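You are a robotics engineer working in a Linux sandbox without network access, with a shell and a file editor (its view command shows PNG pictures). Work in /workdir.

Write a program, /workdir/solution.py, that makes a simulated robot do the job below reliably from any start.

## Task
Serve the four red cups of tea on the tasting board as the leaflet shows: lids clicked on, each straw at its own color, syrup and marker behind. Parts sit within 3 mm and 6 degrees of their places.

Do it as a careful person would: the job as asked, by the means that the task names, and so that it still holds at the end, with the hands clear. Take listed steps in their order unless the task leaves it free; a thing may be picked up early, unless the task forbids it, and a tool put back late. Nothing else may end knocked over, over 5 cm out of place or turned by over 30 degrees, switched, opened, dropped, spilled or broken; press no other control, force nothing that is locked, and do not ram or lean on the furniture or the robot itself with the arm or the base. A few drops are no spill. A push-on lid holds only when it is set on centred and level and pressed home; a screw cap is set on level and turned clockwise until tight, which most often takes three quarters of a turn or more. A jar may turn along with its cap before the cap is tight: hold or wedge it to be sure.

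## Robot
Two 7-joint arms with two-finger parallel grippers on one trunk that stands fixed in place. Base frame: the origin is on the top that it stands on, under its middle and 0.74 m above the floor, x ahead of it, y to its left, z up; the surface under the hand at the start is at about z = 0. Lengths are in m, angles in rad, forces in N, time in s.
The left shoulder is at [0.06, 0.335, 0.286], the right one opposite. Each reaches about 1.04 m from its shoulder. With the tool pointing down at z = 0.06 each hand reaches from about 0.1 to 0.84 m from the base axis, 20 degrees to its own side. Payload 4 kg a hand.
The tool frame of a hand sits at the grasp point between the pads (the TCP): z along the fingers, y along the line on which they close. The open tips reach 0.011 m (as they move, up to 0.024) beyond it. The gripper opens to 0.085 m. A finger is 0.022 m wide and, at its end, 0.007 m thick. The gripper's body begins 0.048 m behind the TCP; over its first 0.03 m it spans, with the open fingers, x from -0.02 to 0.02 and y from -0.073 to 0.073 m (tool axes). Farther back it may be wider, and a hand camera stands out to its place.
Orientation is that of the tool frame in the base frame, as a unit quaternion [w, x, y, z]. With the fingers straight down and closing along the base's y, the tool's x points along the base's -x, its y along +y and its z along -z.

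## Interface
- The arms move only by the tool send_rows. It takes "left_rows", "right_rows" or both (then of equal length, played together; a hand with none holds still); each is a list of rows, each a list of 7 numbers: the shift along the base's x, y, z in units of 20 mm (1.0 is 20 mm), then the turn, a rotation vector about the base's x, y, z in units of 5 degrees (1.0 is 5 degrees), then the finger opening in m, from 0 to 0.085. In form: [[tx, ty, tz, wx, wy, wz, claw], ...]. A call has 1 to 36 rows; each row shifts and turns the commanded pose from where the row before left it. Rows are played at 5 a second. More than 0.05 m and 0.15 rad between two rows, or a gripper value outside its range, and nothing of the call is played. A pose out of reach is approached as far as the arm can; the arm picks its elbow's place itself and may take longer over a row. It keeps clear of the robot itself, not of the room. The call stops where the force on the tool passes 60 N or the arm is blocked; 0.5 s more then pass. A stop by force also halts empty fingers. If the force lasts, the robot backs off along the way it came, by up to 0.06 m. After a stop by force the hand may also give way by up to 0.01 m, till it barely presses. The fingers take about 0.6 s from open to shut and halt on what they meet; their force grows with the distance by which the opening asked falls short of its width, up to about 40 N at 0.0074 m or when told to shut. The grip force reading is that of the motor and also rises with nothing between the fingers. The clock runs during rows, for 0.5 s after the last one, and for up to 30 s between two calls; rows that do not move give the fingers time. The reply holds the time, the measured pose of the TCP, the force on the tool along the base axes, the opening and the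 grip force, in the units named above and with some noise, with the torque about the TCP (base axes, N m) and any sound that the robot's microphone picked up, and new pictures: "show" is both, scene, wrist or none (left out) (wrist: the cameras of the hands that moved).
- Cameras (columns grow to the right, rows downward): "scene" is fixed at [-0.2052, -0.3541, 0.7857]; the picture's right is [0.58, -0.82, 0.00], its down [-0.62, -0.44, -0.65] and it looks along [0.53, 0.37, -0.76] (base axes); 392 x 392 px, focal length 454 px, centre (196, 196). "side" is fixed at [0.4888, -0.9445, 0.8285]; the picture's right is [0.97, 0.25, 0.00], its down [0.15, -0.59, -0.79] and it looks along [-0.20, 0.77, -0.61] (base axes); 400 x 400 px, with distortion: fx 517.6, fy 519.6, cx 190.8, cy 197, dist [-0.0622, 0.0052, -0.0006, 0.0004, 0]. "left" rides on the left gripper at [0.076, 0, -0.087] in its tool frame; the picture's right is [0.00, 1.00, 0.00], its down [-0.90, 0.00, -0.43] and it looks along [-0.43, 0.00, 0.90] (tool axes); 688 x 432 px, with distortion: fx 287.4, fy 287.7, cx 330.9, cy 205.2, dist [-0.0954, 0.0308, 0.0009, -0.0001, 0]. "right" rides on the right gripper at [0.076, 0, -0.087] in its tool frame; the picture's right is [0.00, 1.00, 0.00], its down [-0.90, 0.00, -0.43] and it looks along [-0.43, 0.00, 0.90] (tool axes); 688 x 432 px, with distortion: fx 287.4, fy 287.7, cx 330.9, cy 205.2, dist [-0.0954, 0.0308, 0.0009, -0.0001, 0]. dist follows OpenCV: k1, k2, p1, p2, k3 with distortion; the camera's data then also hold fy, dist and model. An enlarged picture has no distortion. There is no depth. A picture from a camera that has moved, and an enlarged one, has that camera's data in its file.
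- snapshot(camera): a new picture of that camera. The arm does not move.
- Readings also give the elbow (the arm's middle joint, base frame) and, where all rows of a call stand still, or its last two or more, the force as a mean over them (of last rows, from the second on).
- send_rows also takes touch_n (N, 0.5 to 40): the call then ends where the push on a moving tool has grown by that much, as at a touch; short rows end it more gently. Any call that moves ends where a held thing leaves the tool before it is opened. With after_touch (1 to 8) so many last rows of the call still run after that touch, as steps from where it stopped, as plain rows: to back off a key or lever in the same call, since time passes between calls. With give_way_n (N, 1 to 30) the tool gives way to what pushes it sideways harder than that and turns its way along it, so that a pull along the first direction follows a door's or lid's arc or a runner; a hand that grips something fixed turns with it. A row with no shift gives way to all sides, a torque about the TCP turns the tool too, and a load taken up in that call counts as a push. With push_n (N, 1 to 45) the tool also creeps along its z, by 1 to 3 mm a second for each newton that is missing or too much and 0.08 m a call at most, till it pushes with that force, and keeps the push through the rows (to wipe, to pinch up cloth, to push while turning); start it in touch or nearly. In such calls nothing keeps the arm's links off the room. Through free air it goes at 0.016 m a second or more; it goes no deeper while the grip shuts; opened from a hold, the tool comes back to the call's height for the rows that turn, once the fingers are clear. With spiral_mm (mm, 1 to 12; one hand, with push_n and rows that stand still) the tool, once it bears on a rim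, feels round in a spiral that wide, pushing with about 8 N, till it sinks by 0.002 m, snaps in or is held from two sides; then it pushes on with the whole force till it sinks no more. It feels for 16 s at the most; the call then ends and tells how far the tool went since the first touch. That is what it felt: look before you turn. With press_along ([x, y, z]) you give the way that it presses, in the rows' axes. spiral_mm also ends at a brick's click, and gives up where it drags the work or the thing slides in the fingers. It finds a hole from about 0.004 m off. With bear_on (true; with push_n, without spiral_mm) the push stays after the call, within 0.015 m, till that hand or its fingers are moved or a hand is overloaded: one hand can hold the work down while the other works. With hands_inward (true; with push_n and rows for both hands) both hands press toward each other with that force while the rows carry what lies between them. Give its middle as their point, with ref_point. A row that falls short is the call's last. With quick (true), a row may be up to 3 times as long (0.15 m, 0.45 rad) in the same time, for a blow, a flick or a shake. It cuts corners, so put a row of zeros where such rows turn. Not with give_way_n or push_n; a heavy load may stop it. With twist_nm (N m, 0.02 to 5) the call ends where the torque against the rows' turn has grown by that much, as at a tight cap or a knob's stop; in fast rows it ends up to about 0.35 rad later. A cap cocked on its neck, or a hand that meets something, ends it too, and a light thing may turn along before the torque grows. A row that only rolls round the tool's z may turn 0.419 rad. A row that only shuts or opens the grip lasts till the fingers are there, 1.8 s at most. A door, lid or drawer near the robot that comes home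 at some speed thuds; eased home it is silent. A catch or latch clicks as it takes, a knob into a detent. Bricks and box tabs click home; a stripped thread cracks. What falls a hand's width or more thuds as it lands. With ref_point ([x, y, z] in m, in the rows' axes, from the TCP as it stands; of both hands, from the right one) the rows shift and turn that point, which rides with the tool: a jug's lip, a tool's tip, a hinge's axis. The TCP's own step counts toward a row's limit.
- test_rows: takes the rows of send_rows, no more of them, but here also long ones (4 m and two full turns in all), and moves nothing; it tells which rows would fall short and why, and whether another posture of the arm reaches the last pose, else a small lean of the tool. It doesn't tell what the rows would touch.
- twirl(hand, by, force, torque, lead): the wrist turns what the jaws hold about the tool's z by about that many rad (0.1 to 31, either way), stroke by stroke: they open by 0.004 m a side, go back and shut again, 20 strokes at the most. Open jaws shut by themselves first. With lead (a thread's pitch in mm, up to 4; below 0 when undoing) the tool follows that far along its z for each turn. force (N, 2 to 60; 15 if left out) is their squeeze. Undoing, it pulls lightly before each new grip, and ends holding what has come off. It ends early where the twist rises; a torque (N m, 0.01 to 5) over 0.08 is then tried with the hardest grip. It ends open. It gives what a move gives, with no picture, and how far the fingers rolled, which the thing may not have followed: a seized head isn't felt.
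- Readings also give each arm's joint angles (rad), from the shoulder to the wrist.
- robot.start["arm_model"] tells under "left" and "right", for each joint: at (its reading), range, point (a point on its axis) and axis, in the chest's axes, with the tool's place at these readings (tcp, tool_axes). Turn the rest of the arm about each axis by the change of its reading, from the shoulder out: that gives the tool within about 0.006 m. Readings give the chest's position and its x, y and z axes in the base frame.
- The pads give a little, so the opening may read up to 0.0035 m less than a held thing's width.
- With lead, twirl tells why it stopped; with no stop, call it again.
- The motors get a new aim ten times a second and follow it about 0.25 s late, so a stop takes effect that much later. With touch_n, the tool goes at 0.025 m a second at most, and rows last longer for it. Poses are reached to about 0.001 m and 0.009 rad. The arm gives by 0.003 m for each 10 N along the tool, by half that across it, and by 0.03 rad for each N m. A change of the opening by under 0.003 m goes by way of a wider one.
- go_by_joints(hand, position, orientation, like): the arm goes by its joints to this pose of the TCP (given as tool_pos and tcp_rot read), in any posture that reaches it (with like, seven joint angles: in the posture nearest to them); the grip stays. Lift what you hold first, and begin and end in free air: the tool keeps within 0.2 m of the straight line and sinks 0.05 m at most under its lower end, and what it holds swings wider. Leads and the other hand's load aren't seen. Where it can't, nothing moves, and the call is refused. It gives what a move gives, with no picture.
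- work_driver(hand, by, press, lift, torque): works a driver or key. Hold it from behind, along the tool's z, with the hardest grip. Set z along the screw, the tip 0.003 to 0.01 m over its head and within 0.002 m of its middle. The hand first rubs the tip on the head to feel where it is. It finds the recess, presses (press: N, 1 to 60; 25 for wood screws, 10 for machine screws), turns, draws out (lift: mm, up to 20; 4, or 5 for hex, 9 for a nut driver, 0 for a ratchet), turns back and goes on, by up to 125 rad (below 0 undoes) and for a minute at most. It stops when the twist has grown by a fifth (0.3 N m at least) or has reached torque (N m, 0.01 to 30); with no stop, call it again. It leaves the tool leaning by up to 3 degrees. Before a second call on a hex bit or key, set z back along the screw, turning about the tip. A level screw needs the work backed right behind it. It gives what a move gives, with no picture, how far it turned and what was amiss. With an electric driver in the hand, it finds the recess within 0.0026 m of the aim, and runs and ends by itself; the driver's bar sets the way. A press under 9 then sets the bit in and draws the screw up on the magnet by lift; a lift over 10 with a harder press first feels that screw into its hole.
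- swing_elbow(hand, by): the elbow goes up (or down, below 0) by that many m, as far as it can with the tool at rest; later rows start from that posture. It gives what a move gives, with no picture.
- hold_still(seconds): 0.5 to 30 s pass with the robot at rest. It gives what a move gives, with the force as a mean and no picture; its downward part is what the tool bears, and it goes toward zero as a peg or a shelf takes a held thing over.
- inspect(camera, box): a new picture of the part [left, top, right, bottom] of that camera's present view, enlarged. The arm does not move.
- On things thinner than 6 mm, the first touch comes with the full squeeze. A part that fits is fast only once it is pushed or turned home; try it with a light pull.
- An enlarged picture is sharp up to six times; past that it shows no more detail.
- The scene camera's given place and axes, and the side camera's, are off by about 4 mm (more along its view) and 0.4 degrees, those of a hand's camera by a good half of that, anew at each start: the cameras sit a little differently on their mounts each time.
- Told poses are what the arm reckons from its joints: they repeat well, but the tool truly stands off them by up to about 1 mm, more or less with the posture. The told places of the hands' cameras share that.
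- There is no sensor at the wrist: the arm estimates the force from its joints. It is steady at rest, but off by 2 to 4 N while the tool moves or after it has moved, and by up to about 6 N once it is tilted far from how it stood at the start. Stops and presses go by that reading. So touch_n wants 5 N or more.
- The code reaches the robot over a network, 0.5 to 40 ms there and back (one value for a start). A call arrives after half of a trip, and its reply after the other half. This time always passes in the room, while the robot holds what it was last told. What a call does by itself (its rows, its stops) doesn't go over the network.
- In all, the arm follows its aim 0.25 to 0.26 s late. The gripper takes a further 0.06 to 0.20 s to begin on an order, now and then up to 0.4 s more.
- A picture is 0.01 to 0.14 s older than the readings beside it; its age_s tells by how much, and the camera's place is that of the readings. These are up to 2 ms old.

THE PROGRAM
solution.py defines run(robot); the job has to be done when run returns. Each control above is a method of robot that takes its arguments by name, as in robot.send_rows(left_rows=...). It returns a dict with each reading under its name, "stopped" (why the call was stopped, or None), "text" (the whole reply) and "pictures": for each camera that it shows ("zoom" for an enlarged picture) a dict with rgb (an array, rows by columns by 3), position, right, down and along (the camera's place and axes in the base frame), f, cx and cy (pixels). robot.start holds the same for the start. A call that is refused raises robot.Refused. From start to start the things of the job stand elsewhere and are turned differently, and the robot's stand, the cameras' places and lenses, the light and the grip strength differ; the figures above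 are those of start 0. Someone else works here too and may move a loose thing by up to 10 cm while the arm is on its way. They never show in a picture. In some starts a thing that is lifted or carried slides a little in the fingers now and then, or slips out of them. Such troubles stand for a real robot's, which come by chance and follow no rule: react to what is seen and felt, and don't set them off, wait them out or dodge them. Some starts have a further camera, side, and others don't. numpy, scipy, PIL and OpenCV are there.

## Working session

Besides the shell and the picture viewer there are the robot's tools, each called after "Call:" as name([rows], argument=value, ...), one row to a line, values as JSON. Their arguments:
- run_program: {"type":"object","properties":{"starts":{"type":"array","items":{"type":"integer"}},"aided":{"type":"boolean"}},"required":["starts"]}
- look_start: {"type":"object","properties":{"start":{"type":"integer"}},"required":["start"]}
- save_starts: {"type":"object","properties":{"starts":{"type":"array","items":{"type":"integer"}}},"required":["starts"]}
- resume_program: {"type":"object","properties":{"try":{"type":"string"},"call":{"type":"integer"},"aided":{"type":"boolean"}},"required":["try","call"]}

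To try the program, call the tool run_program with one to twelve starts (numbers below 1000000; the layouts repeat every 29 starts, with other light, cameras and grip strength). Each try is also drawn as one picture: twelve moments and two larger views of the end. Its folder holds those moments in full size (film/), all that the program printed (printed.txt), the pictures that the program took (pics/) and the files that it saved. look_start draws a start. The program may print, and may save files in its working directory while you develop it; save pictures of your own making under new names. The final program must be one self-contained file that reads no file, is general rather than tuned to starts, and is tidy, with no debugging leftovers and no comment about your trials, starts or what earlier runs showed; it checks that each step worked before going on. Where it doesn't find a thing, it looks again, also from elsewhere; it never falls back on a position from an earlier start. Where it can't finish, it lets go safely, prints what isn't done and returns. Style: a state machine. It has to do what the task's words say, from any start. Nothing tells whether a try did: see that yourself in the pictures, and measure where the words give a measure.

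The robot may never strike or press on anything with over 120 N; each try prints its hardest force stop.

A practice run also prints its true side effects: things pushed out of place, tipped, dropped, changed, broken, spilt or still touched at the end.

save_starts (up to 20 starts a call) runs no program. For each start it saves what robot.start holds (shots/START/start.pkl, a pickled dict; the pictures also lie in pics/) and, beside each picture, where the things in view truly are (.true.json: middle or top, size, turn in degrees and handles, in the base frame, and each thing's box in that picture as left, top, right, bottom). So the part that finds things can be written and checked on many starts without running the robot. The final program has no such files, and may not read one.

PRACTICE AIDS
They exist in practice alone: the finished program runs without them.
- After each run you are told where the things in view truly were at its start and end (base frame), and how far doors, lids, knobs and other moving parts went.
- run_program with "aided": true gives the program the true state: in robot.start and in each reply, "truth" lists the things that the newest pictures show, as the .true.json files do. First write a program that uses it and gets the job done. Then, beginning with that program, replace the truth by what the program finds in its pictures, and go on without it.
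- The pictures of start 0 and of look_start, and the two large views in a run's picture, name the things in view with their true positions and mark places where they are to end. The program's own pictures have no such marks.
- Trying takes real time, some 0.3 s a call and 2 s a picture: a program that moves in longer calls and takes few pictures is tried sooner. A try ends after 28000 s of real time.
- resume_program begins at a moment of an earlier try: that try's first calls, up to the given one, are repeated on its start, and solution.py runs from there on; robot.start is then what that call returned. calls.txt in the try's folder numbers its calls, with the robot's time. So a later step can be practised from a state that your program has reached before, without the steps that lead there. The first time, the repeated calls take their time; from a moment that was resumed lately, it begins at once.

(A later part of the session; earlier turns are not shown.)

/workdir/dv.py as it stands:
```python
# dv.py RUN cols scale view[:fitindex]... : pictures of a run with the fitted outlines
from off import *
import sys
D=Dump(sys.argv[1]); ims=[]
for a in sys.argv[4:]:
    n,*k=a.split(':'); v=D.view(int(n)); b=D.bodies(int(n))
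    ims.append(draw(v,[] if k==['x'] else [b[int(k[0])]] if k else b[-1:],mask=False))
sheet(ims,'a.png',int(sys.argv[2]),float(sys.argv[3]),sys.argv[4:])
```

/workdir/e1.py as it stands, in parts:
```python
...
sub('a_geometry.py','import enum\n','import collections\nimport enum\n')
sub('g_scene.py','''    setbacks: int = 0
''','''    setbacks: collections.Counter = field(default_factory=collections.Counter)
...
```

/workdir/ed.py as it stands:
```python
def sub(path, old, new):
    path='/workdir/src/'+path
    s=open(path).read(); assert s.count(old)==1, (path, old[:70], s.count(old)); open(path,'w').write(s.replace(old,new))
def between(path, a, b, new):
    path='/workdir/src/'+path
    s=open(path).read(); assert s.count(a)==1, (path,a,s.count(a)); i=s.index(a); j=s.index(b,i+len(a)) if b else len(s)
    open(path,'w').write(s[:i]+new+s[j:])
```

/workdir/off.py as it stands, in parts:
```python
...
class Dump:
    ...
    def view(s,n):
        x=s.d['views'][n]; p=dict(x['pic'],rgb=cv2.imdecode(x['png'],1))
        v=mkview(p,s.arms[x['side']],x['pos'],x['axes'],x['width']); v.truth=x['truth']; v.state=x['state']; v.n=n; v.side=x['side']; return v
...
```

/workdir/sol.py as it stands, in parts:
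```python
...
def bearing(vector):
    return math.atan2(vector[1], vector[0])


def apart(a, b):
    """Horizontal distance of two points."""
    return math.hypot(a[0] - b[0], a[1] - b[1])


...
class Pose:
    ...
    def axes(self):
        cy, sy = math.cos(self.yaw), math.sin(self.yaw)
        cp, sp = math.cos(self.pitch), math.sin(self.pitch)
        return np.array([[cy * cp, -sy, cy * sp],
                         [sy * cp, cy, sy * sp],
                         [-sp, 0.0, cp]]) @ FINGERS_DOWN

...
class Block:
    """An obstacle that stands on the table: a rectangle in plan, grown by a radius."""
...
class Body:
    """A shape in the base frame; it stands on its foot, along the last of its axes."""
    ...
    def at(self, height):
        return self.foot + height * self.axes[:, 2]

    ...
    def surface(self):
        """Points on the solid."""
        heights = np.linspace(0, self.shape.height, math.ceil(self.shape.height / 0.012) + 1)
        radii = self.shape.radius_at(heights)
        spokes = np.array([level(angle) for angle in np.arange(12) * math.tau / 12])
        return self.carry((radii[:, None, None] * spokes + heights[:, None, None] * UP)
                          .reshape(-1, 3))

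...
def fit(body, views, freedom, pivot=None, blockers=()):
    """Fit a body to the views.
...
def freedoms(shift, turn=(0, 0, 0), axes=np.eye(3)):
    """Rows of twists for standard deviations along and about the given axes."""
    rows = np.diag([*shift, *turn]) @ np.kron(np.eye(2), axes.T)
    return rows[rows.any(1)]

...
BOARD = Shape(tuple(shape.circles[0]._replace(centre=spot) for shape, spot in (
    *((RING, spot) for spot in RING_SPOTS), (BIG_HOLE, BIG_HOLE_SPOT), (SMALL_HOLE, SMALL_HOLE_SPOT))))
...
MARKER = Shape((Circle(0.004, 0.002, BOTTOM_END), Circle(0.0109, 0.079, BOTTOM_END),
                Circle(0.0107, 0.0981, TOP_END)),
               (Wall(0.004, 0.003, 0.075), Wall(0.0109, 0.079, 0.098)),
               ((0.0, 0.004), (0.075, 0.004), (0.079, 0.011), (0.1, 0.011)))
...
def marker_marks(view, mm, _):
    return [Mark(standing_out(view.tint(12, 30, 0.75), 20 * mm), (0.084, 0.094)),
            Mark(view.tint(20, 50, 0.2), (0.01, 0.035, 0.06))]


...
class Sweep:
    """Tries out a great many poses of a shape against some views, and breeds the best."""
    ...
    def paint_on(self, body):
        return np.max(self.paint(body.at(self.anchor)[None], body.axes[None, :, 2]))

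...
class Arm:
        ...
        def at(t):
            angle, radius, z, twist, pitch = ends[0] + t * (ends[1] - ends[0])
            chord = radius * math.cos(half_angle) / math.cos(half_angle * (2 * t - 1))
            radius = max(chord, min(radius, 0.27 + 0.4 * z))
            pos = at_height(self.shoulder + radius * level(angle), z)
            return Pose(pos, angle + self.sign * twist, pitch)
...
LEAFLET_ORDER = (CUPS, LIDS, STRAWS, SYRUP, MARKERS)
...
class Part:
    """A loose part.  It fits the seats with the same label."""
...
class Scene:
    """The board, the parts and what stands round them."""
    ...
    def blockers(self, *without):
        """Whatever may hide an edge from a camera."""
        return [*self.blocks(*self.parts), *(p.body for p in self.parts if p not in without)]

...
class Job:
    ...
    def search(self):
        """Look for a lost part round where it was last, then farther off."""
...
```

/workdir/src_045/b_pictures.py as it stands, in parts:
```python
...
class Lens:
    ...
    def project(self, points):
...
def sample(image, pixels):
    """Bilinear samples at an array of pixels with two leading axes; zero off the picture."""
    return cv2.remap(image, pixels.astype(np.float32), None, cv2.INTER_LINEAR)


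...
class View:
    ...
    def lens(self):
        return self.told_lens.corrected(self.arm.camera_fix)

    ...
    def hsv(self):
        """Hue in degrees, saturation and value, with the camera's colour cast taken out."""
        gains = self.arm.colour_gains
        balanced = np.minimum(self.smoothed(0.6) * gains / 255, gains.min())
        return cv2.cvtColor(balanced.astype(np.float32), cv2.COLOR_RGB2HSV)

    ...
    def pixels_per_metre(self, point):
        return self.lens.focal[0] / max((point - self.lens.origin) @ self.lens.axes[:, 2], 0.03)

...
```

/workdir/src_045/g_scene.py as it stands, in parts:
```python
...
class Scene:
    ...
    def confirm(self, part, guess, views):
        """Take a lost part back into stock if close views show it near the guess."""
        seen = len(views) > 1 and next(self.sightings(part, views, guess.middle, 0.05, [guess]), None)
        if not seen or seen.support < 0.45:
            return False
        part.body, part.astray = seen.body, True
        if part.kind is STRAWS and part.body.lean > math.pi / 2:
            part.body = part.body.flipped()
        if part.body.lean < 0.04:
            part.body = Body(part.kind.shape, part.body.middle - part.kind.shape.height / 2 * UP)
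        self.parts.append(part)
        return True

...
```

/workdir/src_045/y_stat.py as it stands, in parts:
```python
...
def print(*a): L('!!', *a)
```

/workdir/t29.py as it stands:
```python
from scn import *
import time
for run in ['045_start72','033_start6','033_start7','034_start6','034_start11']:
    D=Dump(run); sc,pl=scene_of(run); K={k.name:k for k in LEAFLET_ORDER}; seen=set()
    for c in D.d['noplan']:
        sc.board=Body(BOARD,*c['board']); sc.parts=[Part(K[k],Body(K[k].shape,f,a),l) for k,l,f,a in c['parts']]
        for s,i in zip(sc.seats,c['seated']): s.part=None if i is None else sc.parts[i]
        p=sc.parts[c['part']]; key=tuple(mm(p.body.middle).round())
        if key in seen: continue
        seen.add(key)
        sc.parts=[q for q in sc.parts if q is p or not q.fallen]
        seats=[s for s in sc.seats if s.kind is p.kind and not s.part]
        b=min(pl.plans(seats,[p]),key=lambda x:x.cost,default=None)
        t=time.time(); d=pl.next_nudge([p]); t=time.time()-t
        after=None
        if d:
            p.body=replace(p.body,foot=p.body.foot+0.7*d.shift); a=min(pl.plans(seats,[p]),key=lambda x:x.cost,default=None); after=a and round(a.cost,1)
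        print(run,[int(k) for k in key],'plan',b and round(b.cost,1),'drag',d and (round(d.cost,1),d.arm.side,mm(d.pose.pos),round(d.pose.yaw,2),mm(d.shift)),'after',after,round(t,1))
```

```bash
cd /workdir; grep -E "DROP|sight" runs/048_start19/log.txt | head -12 | tr -d ',' | cut -c1-120; sed -n 108,244p src/e_search.py
```

```text
 379.7    DROP straw [297.5 7.9 4.0]
 398.7    sight 0.2 straw [59 60 61 62] 0.56 [312.2 61.9 2.9] lean 90 
 421.1    sight 0.05 straw [63 64 65 66] 0.53 [312.1 62.4 3.9] lean 91 
 462.9    DROP straw [335.8 175.2 4.0]
 488.4    sight 0.2 straw [69 70 71 72] 0.52 [233.4 287.3 74.3] lean 142 
 488.4    sight 0.2 straw [69 70 71 72] 0.41 [258.8 287.9 72.1] lean 151 
 521.0    sight 0.05 straw [73 74 75 76] 0.08 [267.3 312.6 38.2] lean 138 
 544.6    sight 0.05 straw [77 78 79 80] 0.45 [246.1 326.1 17.0] lean 94 
 679.7    sight 0.2 straw [93 94 95 96] 0.66 [307.3 40.0 2.8] lean 90 
 700.9    sight 0.05 straw [97 98 99 100] 0.66 [306.7 40.3 2.7] lean 90 
 740.9    sight 0.2 straw [101 102 103 104] 0.67 [294.6 -14.0 2.5] lean 91 
 762.1    sight 0.05 straw [105 106 107 108] 0.61 [294.3 -14.3 2.5] lean 90 

def colours_at(views, points):
    """How much of each of the four colours the views show at these points."""
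    return dict(zip(HUES, sum(view.mean_at(view.colours, points) for view in views)))


# ---------------------------------------------------------------------------------------------
# Finding a part that has fallen and may lie in any way
# ---------------------------------------------------------------------------------------------

def standing_out(image, sigma):
    return np.maximum(image - cv2.GaussianBlur(image, (0, 0), sigma), 0)


class Mark(NamedTuple):
    """A map of a picture, and where on a part it should be high: up the axis, and out from it."""
    image: np.ndarray
    heights: tuple
    radius: float = 0.0


def square(side):
    return np.ones((2 * round(side / 2) + 1,) * 2)


def lid_marks(view, mm, _):
    """The dark hole in a pale disc; mm is the size of a millimetre in the picture."""
    grey = cv2.GaussianBlur(view.hsv[..., 2], (0, 0), 1.2 * mm)
    dot = 1 - grey / (cv2.morphologyEx(grey, cv2.MORPH_CLOSE, square(12 * mm)) + 0.01)
    plain = 1 - ramp(cv2.blur(view.hsv[..., 1] * view.hsv[..., 2], square(18 * mm).shape), 0.1, 0.2)
    return [Mark(cv2.dilate(ramp(dot, 0.0, 0.4), square(2.5 * mm)) * plain, (0.0095,))]


def straw_marks(view, mm, colour):
    """A streak of the colour, and the glare on it."""
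    streak = ramp(standing_out(view.colours[..., list(HUES).index(colour)], 7 * mm), 0.0, 0.4)
    glare = ramp(view.rgb.max(2), 240, 252) * cv2.dilate(streak, square(5 * mm))
    return [Mark(np.maximum(streak, glare), tuple(np.linspace(0.004, 0.091, 9)))]


def bottle_marks(view, *_):
    brown, light = view.tint(12, 36, 0.6), ramp(view.hsv[..., 2], 0.3, 0.5)
    return [Mark(view.tint(36, 75, 0.14) * light, (0.03, 0.039), 0.013),
            Mark(brown, (0.012, 0.052), 0.012), Mark((1 - light) * (1 - brown), (0.07,))]


def marker_marks(view, mm, _):
    return [Mark(standing_out(view.tint(12, 30, 0.75), 20 * mm), (0.084, 0.094)),
            Mark(view.tint(20, 50, 0.2), (0.01, 0.035, 0.06))]


def axes_facing(directions, toward):
    """Axes with these directions as their last, and their first turned toward a point of view."""
    beside = unit(np.cross(directions, toward))
    return np.stack([np.cross(beside, directions), beside, directions], -1)


class Sweep:
    """Tries out a great many poses of a shape against some views, and breeds the best."""

    def __init__(self, shape, views, marks):
        self.shape, self.views, self.marks = shape, views, marks
        self.anchor = np.mean(marks[0][0].heights)
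        outlines = (Body(shape, np.zeros(3)).outline(np.array([1.0, 0.0, z])) for z in (-0.7, 0.7))
        self.outlines = np.stack([rows[np.linspace(0, len(rows) - 1, 48).astype(int)]
                                  for rows in outlines])
        self.outlines[:, :, 0] -= self.anchor * UP

    def seeds(self, centre, reach, blocks):
        """The points near the centre, outside the blocks, where the views show the first mark."""
        ticks = np.arange(-reach, reach, 0.003)
        plane = np.stack(np.meshgrid(ticks + centre[0], ticks + centre[1], [0.0]), -1)[:, :, 0]
        points, scores = [], []
        for z in np.arange(max(centre[2] - reach, 0.003), min(centre[2] + reach, 0.13), 0.004):
            layer, marked, shown = plane + z * UP, 0, 0
            for view, marks in zip(self.views, self.marks):
                pixels = view.lens.project(layer)
                clear = sample(view.clear, pixels)
                marked, shown = marked + clear * sample(marks[0].image, pixels), shown + clear
            points.append(layer.reshape(-1, 3))
            scores.append((marked / (shown + 1)).ravel())
        best = np.concatenate(points)[np.argsort(-np.concatenate(scores))[:6000]]
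        free = np.min([block.distance(best) for block in blocks], 0) > 0
        return best[np.argsort(~free, kind="stable")[:500]]

    def paint(self, points, directions):
        """For each view, how well the marks show along an axis with its anchor at the points."""
        def shown(lens, mark):
            facing = axes_facing(directions, lens.origin - points)[..., 0]
            spots = ((points + mark.radius * facing)[:, None]
                     + np.subtract(mark.heights, self.anchor)[:, None] * directions[:, None])
            return sample(mark.image, lens.project(spots)).mean(1)

        return [np.prod([shown(view.lens, mark) for mark in marks], 0) ** (1 / len(marks))
                for view, marks in zip(self.views, self.marks)]

    def paint_on(self, body):
        return np.max(self.paint(body.at(self.anchor)[None], body.axes[None, :, 2]))

    def scores(self, points, directions, blur):
        """How well the shape shows with its anchor at the points and its axis in the directions."""
        total = weights = 0
        for view, paint in zip(self.views, self.paint(points, directions)):
            lens = view.lens
            toward = lens.origin - points
            outline = self.outlines[(np.sum(directions * toward, 1) > 0).astype(int)]
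            axes = axes_facing(directions, toward).transpose(0, 2, 1)
            pixels, aside, outside = (
                lens.project(points[:, None] + (outline[:, :, 0] + step) @ axes)
                for step in (0, 0.001 * outline[:, :, 1], 0.001 * outline[:, :, 2]))
            normals = unit((aside - pixels)[..., ::-1] * (1, -1))
            normals *= np.sign(np.sum(normals * (outside - pixels), -1))[..., None]
            edges = view.edges_at(pixels, normals, outline[:, :, 3],
                                  blur * view.pixels_per_metre(points.mean(0)))
            shown = view.shows(points)
            total = total + shown * (0.5 * paint + edges.mean(1))
            weights = weights + shown
        return total / (weights + 1)

    def best(self, seeds, count):
        """The likeliest bodies that have their anchor near one of the seeds."""
        random = np.random.default_rng(0)
        points = random.choice(seeds, 30000)
        directions = unit(random.normal(size=points.shape))
        for spread, kinds in ((1.0, 100), (0.6, 40), (0.35, 20), (0.2, count)):
            order = np.argsort(-self.scores(points, directions, 0.002 * spread))
            cells = np.round(np.c_[points / 0.02, directions / 0.5])[order]
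            chosen = order[np.sort(np.unique(cells, axis=0, return_index=True)[1])[:kinds]]
            parents = points[chosen], directions[chosen]
            points, directions = (np.repeat(values, 8000 // kinds, 0) for values in parents)
            shift, turn = random.normal(size=(2, *points.shape)) * spread
            along = np.sum(shift * directions, 1, keepdims=True) * directions
            points = points + 0.002 * shift + 0.05 * self.shape.height * along
            directions = unit(directions + 0.003 / max(self.shape.height / 2, self.shape.radius) * turn)
        return [Body(self.shape, point - self.anchor * direction, axes_facing(direction, (1, 0.1, 0.01)))
                for point, direction in zip(*parents)]
```

```bash
cd /workdir; python3 - <<'E'
import glob,re,numpy as np
rows=[]
for f in sorted(glob.glob('runs/0[2-4]*/log.txt')):
    g=[]
    for l in open(f):
        m=re.search(r'sight (0\.2|0\.05) (\D+?) \[.*?\] ([\d.]+) \[(.*?)\]',l)
        if not m: continue
        p=np.array(eval(m[4]))
        if m[1]=='0.2':
            if g and last=='0.05': g=[]
            g.append(p)
        elif g and float(m[3])>=0.45:
            rows.append((min(np.linalg.norm(p-q) for q in g),float(m[3]),m[2],f[5:-8]))
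        last=m[1]
print(len(rows)); 
for r in sorted(rows,reverse=True)[:14]: print(round(r[0]),r[1:])
print([ (round(r[0]),)+r[1:] for r in rows if r[1]<0.52])
E
```

```text
208
69 (0.7, 'straw', '033_start7')
68 (0.45, 'straw', '048_start19')
67 (0.55, 'straw', '037_start63')
43 (0.63, 'straw', '048_start0')
37 (0.7, 'straw', '048_start0')
16 (0.76, 'straw', '048_start8')
14 (0.47, 'straw', '048_start16')
14 (0.59, 'lid', '028_start20')
9 (0.61, 'marker', '048_start8')
7 (0.74, 'straw', '048_start19')
6 (0.69, 'lid', '035_start1')
6 (0.55, 'marker', '048_start24')
6 (0.82, 'straw', '048_start24')
6 (0.71, 'lid', '028_start23')
[(3, 0.51, 'lid', '028_start28'), (1, 0.47, 'lid', '035_start28'), (0, 0.51, 'lid', '035_start28'), (14, 0.47, 'straw', '048_start16'), (4, 0.46, 'straw', '048_start16'), (4, 0.5, 'straw', '048_start16'), (1, 0.49, 'marker', '048_start16'), (68, 0.45, 'straw', '048_start19')]
```

```bash
cd /workdir; cat > e2.py <<'E'
from ed import *
sub('g_scene.py','''        if not seen or seen.support < 0.45:
''','''        if not seen or seen.support < 0.44 + np.linalg.norm(seen.body.middle - guess.middle):
''')
E
python3 e2.py; sed -i 's/DRAG|//' sm.sh; ./build.sh src/z_debug.py src/w_slot.py
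```

```text
(no output)
```

Call:
run_program(starts=[0,8,16,24])

```text
start 0: the program ran to its end; ended at 1389 s after 824 calls; force stops 0; side effects: none; picture: runs/049_start0/film.png
truly, at the start (base frame, m): tasting board middle [0.223, 0.005, 0.016], turned -89.0 degrees; sample cup middle [0.385, 0.218, 0.049], turned -90.0 degrees; reusable straw middle [0.395, -0.18, 0.055], turned -90.0 degrees; sample cup middle [0.385, 0.143, 0.049], turned -90.0 degrees; reusable straw middle [0.395, -0.108, 0.055], turned -90.0 degrees; sample cup middle [0.385, 0.068, 0.049], turned -90.0 degrees; reusable straw middle [0.395, -0.216, 0.055], turned -90.0 degrees; sample cup middle [0.385, -0.007, 0.049], turned -90.0 degrees; reusable straw middle [0.395, -0.144, 0.055], turned -90.0 degrees; syrup bottle middle [0.239, -0.292, 0.038], turned -80.0 degrees; order marker middle [0.395, -0.252, 0.057], turned -90.0 degrees; cup lid middle [0.138, -0.202, 0.007], turned -91.0 degrees; cup lid middle [0.057, 0.195, 0.007], turned -95.0 degrees; cup lid middle [0.336, -0.244, 0.007], turned -79.0 degrees; cup lid middle [0.217, 0.244, 0.007], turned -62.0 degrees; leaflet middle [0.558, 0.052, 0.133], turned -95.0 degrees
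truly, at the end (base frame, m): tasting board middle [0.223, 0.005, 0.016], turned -89.0 degrees; sample cup middle [0.196, 0.118, 0.043], turned 151.0 degrees; reusable straw middle [0.196, 0.118, 0.071], turned 165.0 degrees; sample cup middle [0.197, 0.044, 0.043], turned -75.0 degrees; reusable straw middle [0.197, 0.043, 0.071], turned 165.0 degrees; sample cup middle [0.199, -0.034, 0.043], turned -153.0 degrees; reusable straw middle [0.199, -0.034, 0.071], turned 0.0 degrees; sample cup middle [0.2, -0.109, 0.043], turned -30.0 degrees; reusable straw middle [0.199, -0.109, 0.071], turned -91.0 degrees; syrup bottle middle [0.265, 0.08, 0.052], turned -126.0 degrees; order marker middle [0.267, -0.069, 0.06], turned 9.0 degrees; cup lid middle [0.199, -0.034, 0.068], turned -150.0 degrees; cup lid middle [0.197, 0.044, 0.068], turned 100.0 degrees; cup lid middle [0.2, -0.109, 0.068], turned 162.0 degrees; cup lid middle [0.196, 0.118, 0.068], turned 134.0 degrees; bearing bridge middle [0.235, 0.525, 0.112], turned -90.0 degrees
carry: laid down
carry: laid down
carry: laid down
searches 6
calls 824 views 186 clock 1389.0 cpu 181 setbacks 3

start 8: the program ran to its end; ended at 734 s after 495 calls; force stops 0; side effects: none; picture: runs/049_start8/film.png
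truly, at the start (base frame, m): tasting board middle [0.229, 0.01, 0.016], turned -86.0 degrees; sample cup middle [0.385, 0.217, 0.049], turned -90.0 degrees; reusable straw middle [0.395, -0.18, 0.055], turned -90.0 degrees; sample cup middle [0.385, 0.142, 0.049], turned -90.0 degrees; reusable straw middle [0.395, -0.108, 0.055], turned -90.0 degrees; sample cup middle [0.385, 0.067, 0.049], turned -90.0 degrees; reusable straw middle [0.395, -0.216, 0.055], turned -90.0 degrees; sample cup middle [0.385, -0.009, 0.049], turned -91.0 degrees; reusable straw middle [0.395, -0.144, 0.055], turned -90.0 degrees; syrup bottle middle [0.44, -0.134, 0.038], turned -32.0 degrees; order marker middle [0.395, -0.252, 0.057], turned -90.0 degrees; cup lid middle [0.082, -0.123, 0.007], turned 27.0 degrees; cup lid middle [0.066, 0.127, 0.007], turned -103.0 degrees; cup lid middle [0.287, -0.224, 0.007], turned -92.0 degrees; cup lid middle [0.25, 0.25, 0.007], turned -19.0 degrees; leaflet middle [0.579, 0.005, 0.133], turned -90.0 degrees
truly, at the end (base frame, m): tasting board middle [0.229, 0.01, 0.016], turned -86.0 degrees; sample cup middle [0.194, 0.12, 0.043], turned 150.0 degrees; reusable straw middle [0.194, 0.12, 0.071], turned 165.0 degrees; sample cup middle [0.201, 0.047, 0.043], turned -94.0 degrees; reusable straw middle [0.304, 0.048, 0.003], turned 179.0 degrees; sample cup middle [0.207, -0.03, 0.043], turned -95.0 degrees; reusable straw middle [0.207, -0.03, 0.071], turned 0.0 degrees; sample cup middle [0.213, -0.106, 0.043], turned -155.0 degrees; reusable straw middle [0.336, 0.025, 0.003], turned 0.0 degrees; syrup bottle middle [0.266, 0.087, 0.052], turned -32.0 degrees; order marker middle [0.325, 0.002, 0.008], turned -2.0 degrees;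 cup lid middle [0.207, -0.03, 0.068], turned 9.0 degrees; cup lid middle [0.201, 0.047, 0.068], turned -120.0 degrees; cup lid middle [0.213, -0.106, 0.068], turned -32.0 degrees; cup lid middle [0.194, 0.12, 0.068], turned -19.0 degrees; thumb knob middle [0.235, 0.581, 0.123], turned -90.0 degrees
carry: laid down
carry: laid down
carry: laid down
not done: the marker
not done: the yellow straw
not done: the pink straw
searches 3
calls 495 views 109 clock 734.0 cpu 117 setbacks 3

start 16: the program ran to its end; ended at 798 s after 529 calls; force stops 0; side effects: none; picture: runs/049_start16/film.png
truly, at the start (base frame, m): tasting board middle [0.215, -0.011, 0.016], turned -90.0 degrees; sample cup middle [0.385, 0.218, 0.049], turned -90.0 degrees; reusable straw middle [0.395, -0.18, 0.055], turned -90.0 degrees; sample cup middle [0.385, 0.143, 0.049], turned -90.0 degrees; reusable straw middle [0.395, -0.108, 0.055], turned -90.0 degrees; sample cup middle [0.385, 0.068, 0.049], turned -90.0 degrees; reusable straw middle [0.395, -0.216, 0.055], turned -90.0 degrees; sample cup middle [0.386, -0.007, 0.049], turned -88.0 degrees; reusable straw middle [0.395, -0.144, 0.055], turned -90.0 degrees; syrup bottle middle [0.437, -0.319, 0.038], turned 33.0 degrees; order marker middle [0.395, -0.252, 0.057], turned -90.0 degrees; cup lid middle [0.088, -0.14, 0.007], turned -73.0 degrees; cup lid middle [0.095, 0.124, 0.007], turned 97.0 degrees; cup lid middle [0.26, -0.262, 0.007], turned -114.0 degrees; cup lid middle [0.288, 0.228, 0.007], turned -73.0 degrees; leaflet middle [0.547, -0.014, 0.133], turned -93.0 degrees
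truly, at the end (base frame, m): tasting board middle [0.215, -0.011, 0.016], turned -90.0 degrees; sample cup middle [0.189, 0.102, 0.043], turned 150.0 degrees; reusable straw middle [0.189, 0.102, 0.071], turned 0.0 degrees; sample cup middle [0.189, 0.028, 0.043], turned -94.0 degrees; reusable straw middle [0.337, 0.016, 0.003], turned 180.0 degrees; sample cup middle [0.191, -0.048, 0.043], turned -93.0 degrees; reusable straw middle [0.191, -0.048, 0.071], turned 0.0 degrees; sample cup middle [0.189, -0.124, 0.043], turned -150.0 degrees; reusable straw middle [0.3, -0.025, 0.003], turned 0.0 degrees; syrup bottle middle [0.257, 0.065, 0.052], turned 63.0 degrees; order marker middle [0.257, -0.086, 0.06], turned 27.0 degrees; cup lid middle [0.191, -0.048, 0.068], turned -13.0 degrees; cup lid middle [0.189, 0.028, 0.068], turned -39.0 degrees; cup lid middle [0.189, -0.124, 0.068], turned -54.0 degrees; cup lid middle [0.189, 0.102, 0.068], turned -163.0 degrees; thumb knob middle [0.235, 0.581, 0.123], turned -90.0 degrees
carry: laid down
carry: laid down
carry: laid down
not done: the yellow straw
not done: the pink straw
searches 3
calls 529 views 117 clock 798.0 cpu 124 setbacks 3

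start 24: the program ran to its end; ended at 705 s after 470 calls; force stops 0; side effects: none; picture: runs/049_start24/film.png
truly, at the start (base frame, m): tasting board middle [0.277, -0.053, 0.016], turned -88.0 degrees; sample cup middle [0.435, 0.168, 0.049], turned -90.0 degrees; reusable straw middle [0.445, -0.23, 0.055], turned -90.0 degrees; sample cup middle [0.435, 0.093, 0.049], turned -90.0 degrees; reusable straw middle [0.445, -0.158, 0.055], turned -90.0 degrees; sample cup middle [0.435, 0.018, 0.049], turned -90.0 degrees; reusable straw middle [0.445, -0.266, 0.055], turned -90.0 degrees; sample cup middle [0.435, -0.057, 0.049], turned -90.0 degrees; reusable straw middle [0.445, -0.194, 0.055], turned -90.0 degrees; syrup bottle middle [0.098, -0.047, 0.038], turned 150.0 degrees; order marker middle [0.445, -0.302, 0.057], turned -90.0 degrees; cup lid middle [0.153, -0.282, 0.007], turned -72.0 degrees; cup lid middle [0.189, 0.191, 0.007], turned -94.0 degrees; cup lid middle [0.274, -0.274, 0.007], turned -161.0 degrees; cup lid middle [0.355, 0.156, 0.007], turned 119.0 degrees; leaflet middle [0.616, 0.024, 0.133], turned -90.0 degrees
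truly, at the end (base frame, m): tasting board middle [0.277, -0.053, 0.016], turned -88.0 degrees; sample cup middle [0.247, 0.06, 0.043], turned -28.0 degrees; reusable straw middle [0.246, 0.06, 0.071], turned 0.0 degrees; sample cup middle [0.251, -0.016, 0.043], turned -92.0 degrees; reusable straw middle [0.35, -0.015, 0.003], turned 1.0 degrees; sample cup middle [0.254, -0.091, 0.043], turned -92.0 degrees; reusable straw middle [0.254, -0.091, 0.071], turned 0.0 degrees; sample cup middle [0.256, -0.168, 0.043], turned -152.0 degrees; reusable straw middle [0.386, 0.09, 0.003], turned 180.0 degrees; syrup bottle middle [0.317, 0.024, 0.052], turned 180.0 degrees; order marker middle [0.363, -0.044, 0.008], turned -178.0 degrees; cup lid middle [0.254, -0.091, 0.068], turned -42.0 degrees; cup lid middle [0.247, 0.06, 0.068], turned 145.0 degrees; cup lid middle [0.256, -0.168, 0.068], turned -161.0 degrees; cup lid middle [0.251, -0.016, 0.068], turned -16.0 degrees; bearing bridge middle [0.285, 0.475, 0.112], turned -90.0 degrees
carry: laid down
carry: laid down
carry: laid down
not done: the marker
not done: the yellow straw
not done: the pink straw
searches 3
calls 470 views 109 clock 704.9 cpu 107 setbacks 3
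```

```bash
cd /workdir; cat > e2.py <<'E'
from ed import *
between('g_scene.py','''        points = self.body.surface()
        radius = np.linalg''','''

@dataclass(eq=False)
class Seat:''','''        body = self.body
        return Block(body.middle, body.surface()[:, 2].max(), max(body.shape.radius, 0.004),
                     (apart(body.foot, body.middle), 0.0), bearing(body.axes[:, 2]))
''')
E
python3 e2.py; ./build.sh src/z_debug.py src/w_slot.py; sed -i "s/^for run in .*/import sys\nfor run in sys.argv[1:]:/; s/round(d.cost,1)/round(float(d.cost),1)/; s/round(d.pose.yaw,2)/round(float(d.pose.yaw),2)/; s/mm(d.pose.pos)/mm(d.pose.pos).round().tolist()/; s/mm(d.shift)/mm(d.shift).round().tolist()/; s/0.7\*d.shift/0.93*d.shift/" t29.py; python3 t29.py 049_start8 049_start16 049_start24 048_start2 048_start19; ./sm.sh 049_start0 130 | grep -v "laid down\|NOPLAN"
```

```text
049_start8 [335, 47, 2] plan None drag (15.1, 'right', [326.0, -18.0, 25.0], 6.3, [-3.0, 220.0, 0.0]) after 11.7 0.8
049_start8 [332, 23, 4] plan None drag (11.9, 'left', [326.0, 88.0, 25.0], -0.01, [-3.0, -220.0, 0.0]) after 10.6 0.5
049_start8 [324, 2, 8] plan None drag (5.5, 'right', [321.0, -65.0, 25.0], 6.32, [-8.0, 220.0, 0.0]) after 9.4 0.6
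049_start16 [336, 17, 2] plan None drag (13.3, 'right', [328.0, 81.0, 25.0], 6.28, [0.0, -160.0, 0.0]) after 6.2 0.5
049_start16 [289, -24, 3] plan None drag (15.9, 'right', [299.0, -89.0, 25.0], 6.27, [2.0, 220.0, 0.0]) after 6.7 0.4
049_start24 [350, -16, 3] plan None drag (14.6, 'right', [357.0, 49.0, 25.0], 0.05, [10.0, -220.0, 0.0]) after 6.0 0.7
049_start24 [385, 89, 4] plan None drag (13.3, 'right', [378.0, 25.0, 26.0], 6.29, [-0.0, 200.0, 0.0]) after 8.5 0.7
049_start24 [363, -44, 7] plan None drag (7.1, 'left', [362.0, -111.0, 25.0], 6.25, [4.0, 100.0, 0.0]) after 9.0 0.5
048_start2 [383, 53, 5] plan None drag None after None 5.5
048_start2 [376, -38, 8] plan None drag (5.1, 'left', [377.0, 29.0, 25.0], -0.01, [-3.0, -220.0, 0.0]) after 4.5 0.5
048_start2 [378, -48, 9] plan None drag (7.2, 'right', [377.0, 19.0, 25.0], -0.04, [-9.0, -220.0, 0.0]) after 4.5 1.1
048_start2 [378, -34, 8] plan None drag None after None 1.5
048_start19 [312, 62, 4] plan None drag None after None 2.5
048_start19 [246, 326, 17] plan None drag None after None 2.6
048_start19 [307, 40, 3] plan None drag None after None 3.0
048_start19 [294, -14, 2] plan None drag (11.2, 'left', [317.0, 46.0, 25.0], 6.02, [-57.0, -213.0, 0.0]) after 5.2 0.3
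048_start19 [288, -43, 4] plan None drag (11.2, 'left', [309.0, 19.0, 25.0], -0.24, [-51.0, -214.0, 0.0]) after 4.0 0.3
048_start19 [286, -51, 4] plan None drag (10.8, 'left', [310.0, 10.0, 25.0], 6.01, [-55.0, -192.0, 0.0]) after 4.2 0.3
 375.2 DROP straw [336.4 63.7 4.0]
 417.6 sight 0.05 straw [63 64 65 66] 0.64 [337.6 121.4 1.6] lean 90 
 458.7 DROP straw [336.3 48.2 4.0]
 504.6 sight 0.05 straw [73 74 75 76] 0.78 [335.4 -11.8 2.2] lean 90 
 587.0 NUDGE
 651.9 sight 0.05 straw [93 94 95 96] 0.7 [339.7 331.8 2.4] lean 90 
 651.9 APPROACH the pink straw left cost 13.1 yaw 1.55 slant 1.32 h 0.077 [340.5 379.3 2.3] lean 1.57
 677.0 OFFER
 691.1 TAKE
 753.3 NUDGE
 809.4 sight 0.05 straw [109 110 111 112] 0.78 [333.5 -122.4 2.5] lean 90 
 823.5 APPROACH the yellow straw left cost 9.2 yaw 1.55 slant 1.57 h 0.051 [334.3 -74.9 2.5] lean 1.57
 845.5 OFFER
 859.4 TAKE
 991.0 DROP marker [328.3 45.5 4.0]
1030.8 sight 0.05 marker [133 134 135 136] 0.56 [329.6 11.5 8.3] lean 85 
1030.8 NUDGE
1094.7 sight 0.05 marker [141 142 143 144] 0.37 [336.2 -114.5 1.6] lean 89 
1142.3 sight 0.05 marker [149 150 151 152] 0.39 [337.3 -118.1 4.0] lean 81 
1187.0 sight 0.05 marker [157 158 159 160] 0.4 [337.2 -117.9 3.8] lean 81 
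1211.8 sight 0.05 marker [161 162 163 164] 0.5 [384.4 -150.9 157.3] lean 131 
1263.7 sight 0.05 marker [169 170 171 172] 0.66 [332.0 -118.3 8.3] lean 85 
1280.0 APPROACH the marker right cost 7.5 yaw -1.53 slant -1.48 h 0.052 [330.1 -68.5 3.9] lean 1.48
1294.0 OFFER
1307.8 TAKE
```

```bash
cd /workdir; grep -E "sight.*marker" runs/049_start0/log.txt | tr -d ',' | cut -c1-120 | tail -18; python3 dv.py 049_start0 2 0.8 141 142 143 144
```

```text
1009.9    sight 0.2 marker [129 130 131 132] 0.71 [329.7 11.5 9.1] lean 87 
1009.9    sight 0.2 marker [129 130 131 132] 0.45 [478.3 -105.7 84.9] lean 0 
1030.8    sight 0.05 marker [133 134 135 136] 0.56 [329.6 11.5 8.3] lean 85 
1074.1    sight 0.2 marker [137 138 139 140] 0.71 [331.4 -116.9 8.2] lean 86 
1094.7    sight 0.05 marker [141 142 143 144] 0.37 [336.2 -114.5 1.6] lean 89 
1119.0    sight 0.2 marker [145 146 147 148] 0.62 [332.5 -119.1 3.1] lean 78 
1142.3    sight 0.05 marker [149 150 151 152] 0.39 [337.3 -118.1 4.0] lean 81 
1163.4    sight 0.2 marker [153 154 155 156] 0.66 [332.3 -119.0 14.1] lean 96 
1163.4    sight 0.2 marker [153 154 155 156] 0.49 [332.8 -76.0 81.6] lean 110 
1163.4    sight 0.2 marker [153 154 155 156] 0.14 [478.0 -109.2 56.5] lean 1 
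1187.0    sight 0.05 marker [157 158 159 160] 0.4 [337.2 -117.9 3.8] lean 81 
1211.8    sight 0.05 marker [161 162 163 164] 0.5 [384.4 -150.9 157.3] lean 131 
1238.8    sight 0.2 marker [165 166 167 168] 0.73 [332.2 -118.4 8.4] lean 85 
1263.7    sight 0.05 marker [169 170 171 172] 0.66 [332.0 -118.3 8.3] lean 85 
```

View /workdir/a.png

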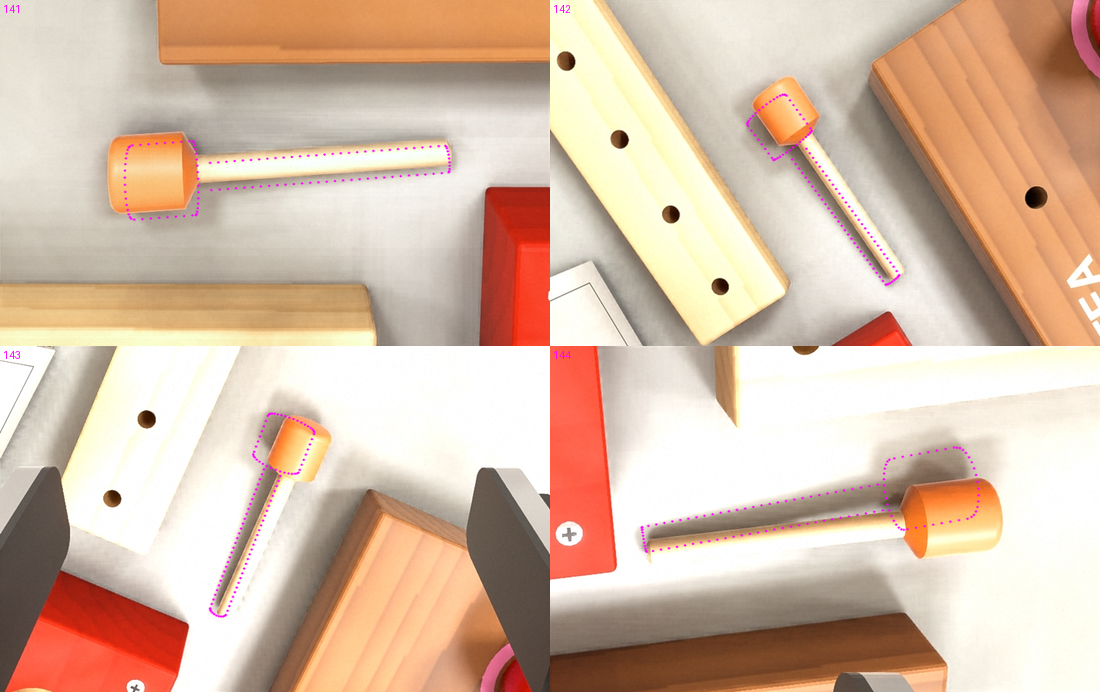

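```bash
cd /workdir; cat t19.py; cat off.py; sed -n 1,150p src/b_pictures.py | grep -n "def tint" -A14; cat > t30.py <<'E'
from scn import *
import glob,sys,sol
K={k.name:k for k in LEAFLET_ORDER}
for f in sorted(glob.glob('runs/0[3-9]*/dump.pkl')):
    run=f.split('/')[1]
    if 'marker' not in ''.join(l for l in open(f'runs/{run}/log.txt') if 'sight' in l): continue
    D=Dump(run); out=[]
    for c in D.d['finds']:
        if c['kind']!='marker' or c['reach']>0.1: continue
        sc=Scene(); sc.board=Body(BOARD,*c['board']); sc.stands=[Block(**b) for b in c['stands']]; sc.parts=[Part(K[k],Body(K[k].shape,f,a),l) for k,l,f,a in c['parts']]
        vs=[D.view(n) for n in c['views']]; h=Body(MARKER,*c['hints'][0])
        r=fit(h,vs,freedoms((0.001,0.001,0.002),(0.03,0.03,0),h.axes),h.middle,sc.blockers())
        sw=Sweep(MARKER,vs,[marker_marks(v,v.pixels_per_metre(h.middle)/1000,None) for v in vs])
        out.append(f"{r.support:.2f}/{sw.paint_on(r.body):.2f}")
    print(run,*out)
E
python3 t30.py
```

```text
# replay all recorded searches offline; prints error of the best sighting against the nearest true part that is not known
from off import *
import sys,glob,os
from multiprocessing import Pool
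K={k.name:k for k in LEAFLET_ORDER}; TN={'lid':'cup lid','straw':'straw','syrup bottle':'bottle','marker':'marker','cup':'sample cup'}
def scene(f):
    sc=Scene(); sc.board=Body(BOARD,*f['board']); sc.stands=[Block(**b) for b in f['stands']]
    sc.parts=[Part(K[k],Body(K[k].shape,ft,a),l) for k,l,ft,a in f['parts']]; return sc
def one(job):
    run,idx=job; D=Dump(run); out=[]
    for i in idx:
        f=D.d['finds'][i]; sc=scene(f); kind=K[f['kind']]; views=[D.view(n) for n in f['views']]
        part=Part(kind,Body(kind.shape,f['centre']),f['label'])
        r=list(sc.sightings(part,views,f['centre'],f['reach'],[Body(kind.shape,*h) for h in f['hints']]))
        ts={tuple(t['centre']):t for v in views for t in v.truth or [] if TN[f['kind']] in t['name']}
        known=[p.body.middle for p in sc.parts if p.kind is kind]
        ts=[t for t in ts.values() if all(np.linalg.norm(np.array(t['centre'])-k)>0.012 for k in known)]
        def err(s): return min([(np.linalg.norm(s.body.middle-t['centre']),t['tilt']) for t in ts],default=(9,0))
        out.append((run,i,f['kind'],f['reach'],[(round(float(s.support),2),round(err(s)[0]*1000,1),err(s)[1],round(math.degrees(s.body.lean))) for s in r[:3]]))
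    return out
if __name__=='__main__':
    jobs=[]
    for p in sorted(glob.glob('runs/*/dump.pkl')):
        run=p.split('/')[1]
        if int(run[:3])<int(sys.argv[1]): continue
        try: fs=pickle.load(open(p,'rb')).get('finds',[])
        except Exception: continue
        idx=[i for i,f in enumerate(fs) if 'parts' in f and (len(sys.argv)<3 or f['kind'] in sys.argv[2])]
        if idx: jobs.append((run,idx))
    with Pool(2) as p: R=sum(p.map(one,jobs,1),[])
    pickle.dump(R,open('t19.pkl','wb'))
    for r in R:
        if not r[4] or r[4][0][1]>(2.5 if r[3]<0.1 else 4) or r[4][0][0]<0.5: print(*r)
    print(len(R))
import pickle, numpy as np, cv2, types
import sol
from sol import *
from sheet import sheet
def fake(fix=None,gains=None):
    return types.SimpleNamespace(camera_fix=np.zeros(6) if fix is None else fix, colour_gains=np.ones(3) if gains is None else gains)
def mkview(pic,arm,pos,axes,width):
    arm.pos,arm.axes,arm.width=np.array(pos),axes,width
    return View(pic,arm)
def old(run,name,arm,side='left'):
    d=pickle.load(open(f'runs/{run}/{name}.pkl','rb')); r=d[2]; w,x,y,z=r[side+'_tcp_rot']
    return mkview(d[0],arm,r[side+'_tool_pos'],Rotation.from_quat([x,y,z,w]).as_matrix(),r[side+'_width']),d[1]
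def draw(view,bodies,blockers=(),up=1,crop=None,mask=True):
    im=view.rgb.copy()
    if mask: im[...,1]=np.where(view.clear>0,im[...,1],im[...,1]*0.7+50)
    im=cv2.resize(im.astype(np.uint8),None,fx=up,fy=up,interpolation=cv2.INTER_CUBIC)
    allp=[]
    for b in bodies:
        e=Edges(b,view,blockers)
        for p in e.pixels: cv2.circle(im,tuple(np.round(((p+0.5)*up-0.5)*16).astype(int).tolist()),14,(255,0,255),-1,cv2.LINE_AA,4)
        allp.append(view.lens.project(b.at(b.shape.height/2)))
    if crop:
        c=(np.mean(allp,0)*up).astype(int); im=cv2.getRectSubPix(im,(crop,crop),(float(c[0]),float(c[1])))
    return im
def mm(v): return np.round(np.asarray(v)*1000,2)
SH={'cup':CUP,'pcup':PINCHED_CUP,'lid':LID,'straw':STRAW,'bottle':BOTTLE,'marker':MARKER,'board':BOARD,'ring':RING,'big':BIG_HOLE,'small':SMALL_HOLE}
class Dump:
    def __init__(s,run):
        s.d=pickle.load(open(f'runs/{run}/dump.pkl','rb')); s.arms={k:fake(s.d['fix'][k],s.d['gains'][k]) for k in s.d['fix']}
        s.fits=s.d['fits']
    def view(s,n):
        x=s.d['views'][n]; p=dict(x['pic'],rgb=cv2.imdecode(x['png'],1))
        v=mkview(p,s.arms[x['side']],x['pos'],x['axes'],x['width']); v.truth=x['truth']; v.state=x['state']; v.n=n; v.side=x['side']; return v
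    def bodies(s,n): return [Body(SH[f[1]],f[3],f[4]) for f in s.fits if n in f[2]]
109:    def tint(self, low, high, saturation):
110-        """How well each pixel has a hue in this range and this saturation or more; 0 to 1."""
111-        off = np.abs((self.hsv[..., 0] - (low + high) / 2 + 180) % 360 - 180) - (high - low) / 2
112-        return (ramp(off, 6, 0) * ramp(self.hsv[..., 1], saturation / 2, saturation)
113-                * ramp(self.hsv[..., 2], 0.06, 0.12))
114-
115-    @functools.cached_property
116-    def colours(self):
117-        """The tints of the four colours that rings and straws come in, as four channels."""
118-        tints = {name: self.tint(low, high, 0.26) for name, (low, high) in HUES.items()}
119-        tints["pink"] *= ramp(self.hsv[..., 1], 0.72, 0.58)
120-        return np.dstack(list(tints.values()))
121-
122-    def mean_at(self, image, points, blockers=()):
123-        """The mean of a map of the picture at those of the points that show."""
032_start2 0.80/0.88
032_start3 0.65/0.90
042_start5036 0.62/0.67 0.65/0.68
048_start0 0.62/0.62 0.60/0.88
048_start16 0.64/0.75 0.60/0.00 0.34/0.00 0.58/0.00 0.50/0.00 0.49/0.43 0.61/0.58
048_start19 0.62/0.92
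048_start2 0.61/0.76 0.58/0.81 0.65/0.83
048_start24 0.65/0.77 0.53/0.87 0.67/0.85 0.46/0.78 0.61/0.86 0.62/0.88
048_start8 0.63/0.77 0.59/0.84 0.62/0.78 0.59/0.89 0.47/0.52 -0.03/0.13 0.34/0.51
049_start0 0.56/0.46 0.61/0.00 0.51/0.00 0.50/0.00 0.10/0.65 0.66/0.49
049_start16 0.63/0.90
049_start24 0.64/0.78
049_start8 0.63/0.70
```

```bash
cd /workdir; cat > t31.py <<'E'
from scn import *
for run,vs,c in (('049_start0',[141,142,143,144],1),('048_start16',[189,190,191,192],1),('048_start24',[205,206,207],0),('032_start2',None,0)):
    D=Dump(run); f=[c for c in D.d['finds'] if c['kind']=='marker' and c['reach']<0.1][c]; h=Body(MARKER,*f['hints'][0])
    for n in f['views']:
        v=D.view(n); P=v.lens.project(np.array([h.at(z) for z in (0.084,0.094,0.035)]))
        print(run,n,[np.round([sample(v.hsv[...,i],p[None])[0] for i in range(3)],2).astype(float).round(2).tolist() for p in P])
E
python3 t31.py; sed -n 62,108p src/b_pictures.py; grep -n "def marker_likeness" -A12 src/e_search.py
```

```text
def ramp(value, low, high):
    return np.clip((value - low) / (high - low), 0, 1)


class View:
    """A picture from a hand camera, with the state of the hand that took it."""

    def __init__(self, picture, arm):
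        self.arm, self.told_lens = arm, Lens.of(picture)
        self.tool_pos, self.tool_axes, self.opening = arm.pos, arm.axes, arm.width
        self.rgb = picture["rgb"].astype(np.float32)

    @property
    def lens(self):
        return self.told_lens.corrected(self.arm.camera_fix)

    def clear(self):
        """1 where the picture shows the room, 0 on the fingers and along its border."""
        rows, columns = self.rgb.shape[:2]
        grid = np.stack(np.meshgrid(np.arange(1.5, columns, 4), np.arange(1.5, rows, 4)), -1)
        rays = self.lens.rays(grid) @ self.tool_axes
        eye = (self.lens.origin - self.tool_pos) @ self.tool_axes
        crossings = (finger_boxes(self.opening) - eye) / rays[:, None, None, :]
        hit = (crossings.min(2).max(-1) < crossings.max(2).min(-1)).any(1)
        mask = cv2.resize((~hit).reshape(grid.shape[:2]).astype(np.uint8), (columns, rows))
        return cv2.erode(mask, np.ones((7, 7)), borderValue=0).astype(np.float32)

    def washed_out(self):
        """1 where the picture is so bright all round that no edge could show."""
        return cv2.erode(ramp(self.smoothed(1.0).min(2), 244, 251), np.ones((3, 3)))

    def hsv(self):
        """Hue in degrees, saturation and value, with the camera's colour cast taken out."""
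        gains = self.arm.colour_gains
        balanced = np.minimum(self.smoothed(0.6) * gains / 255, gains.min())
        return cv2.cvtColor(balanced.astype(np.float32), cv2.COLOR_RGB2HSV)

    def grey_gains(self):
        """Channel gains that make the table and the paper in this picture neutral."""
        bright, dim = self.rgb.max(2), self.rgb.min(2)
        grey = np.median(self.rgb[(dim > 0.72 * bright) & (dim > 80) & (bright < 245)], axis=0)
        return grey.mean() / grey

64:def marker_likeness(view, z):
65-    orange = view.tint(12, 30, 0.75)
66-    top, neck = (from_above(view, orange, z + height) for height in (0.099, 0.081))
67-    return (np.minimum(circle_mean(top, 0.007), circle_mean(neck, 0.007))
68-            - circle_mean(top, 0.017))
69-
70-
71-def bottle_likeness(view, z):
72-    brown = view.tint(12, 36, 0.6)
73-    cap = from_above(view, (1 - ramp(view.hsv[..., 2], 0.3, 0.5)) * (1 - brown), z + 0.075)
74-    shoulder = from_above(view, brown, z + 0.053)
75-    return (circle_mean(cap, 0.005)
76-            * ramp(circle_mean(shoulder, 0.012) - circle_mean(shoulder, 0.026), 0.0, 0.5))Traceback (most recent call last):
  File "/workdir/t31.py", line 6, in <module>
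    print(run,n,[np.round([sample(v.hsv[...,i],p[None])[0] for i in range(3)],2).astype(float).round(2).tolist() for p in P])
                           ~~~~~~^^^^^^^^^^^^^^^^^^^^^^
  File "/workdir/sol.py", line 263, in sample
    return cv2.remap(image, pixels.astype(np.float32), None, cv2.INTER_LINEAR)
           ~~~~~~~~~^^^^^^^^^^^^^^^^^^^^^^^^^^^^^^^^^^^^^^^^^^^^^^^^^^^^^^^^^^
cv2.error: OpenCV(4.12.0) /io/opencv/modules/imgproc/src/imgwarp.cpp:1821: error: (-215:Assertion failed) ((map1.type() == CV_32FC2 || map1.type() == CV_16SC2) && map2.empty()) || (map1.type() == CV_32FC1 && map2.type() == CV_32FC1) in function 'remap'
```

```bash
cd /workdir; sed -i 's/\[np.round(\[sample.*for p in P\])/[[round(float(x),2) for x in q] for q in sample(v.hsv,P[None])[0]])/' t31.py; python3 t31.py
```

```text
049_start0 141 [[37.05, 0.29, 0.95], [36.29, 0.3, 0.95], [180.0, 0.02, 0.96]]
049_start0 142 [[33.45, 0.47, 0.96], [33.28, 0.48, 0.96], [180.0, 0.0, 0.96]]
049_start0 143 [[44.04, 0.38, 0.96], [41.94, 0.4, 0.96], [179.99, 0.0, 0.96]]
049_start0 144 [[33.59, 0.54, 0.96], [33.16, 0.53, 0.96], [78.81, 0.01, 0.96]]
048_start16 189 [[51.91, 0.23, 0.95], [56.25, 0.21, 0.95], [179.25, 0.0, 0.95]]
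048_start16 190 [[36.74, 0.42, 0.95], [38.31, 0.4, 0.95], [61.79, 0.06, 0.95]]
048_start16 191 [[44.26, 0.45, 0.95], [46.88, 0.43, 0.95], [116.58, 0.02, 0.95]]
048_start16 192 [[37.84, 0.53, 0.95], [39.73, 0.5, 0.95], [58.76, 0.12, 0.95]]
048_start24 205 [[41.71, 0.35, 0.94], [43.77, 0.31, 0.94], [60.17, 0.1, 0.94]]
048_start24 206 [[27.99, 0.63, 0.94], [28.7, 0.6, 0.94], [31.1, 0.29, 0.89]]
048_start24 207 [[26.22, 0.69, 0.94], [26.4, 0.66, 0.94], [30.44, 0.28, 0.9]]
048_start24 208 [[21.46, 0.8, 0.79], [21.77, 0.8, 0.81], [5.9, 0.81, 0.85]]
032_start2 218 [[23.26, 0.83, 0.73], [22.66, 0.76, 0.8], [32.46, 0.36, 0.81]]
032_start2 219 [[24.22, 0.8, 0.89], [24.34, 0.8, 0.89], [24.01, 0.79, 0.89]]
032_start2 220 [[23.25, 0.83, 0.69], [24.03, 0.73, 0.88], [30.79, 0.45, 0.61]]
032_start2 221 [[23.07, 0.81, 0.76], [28.23, 0.4, 0.92], [30.97, 0.4, 0.73]]
```

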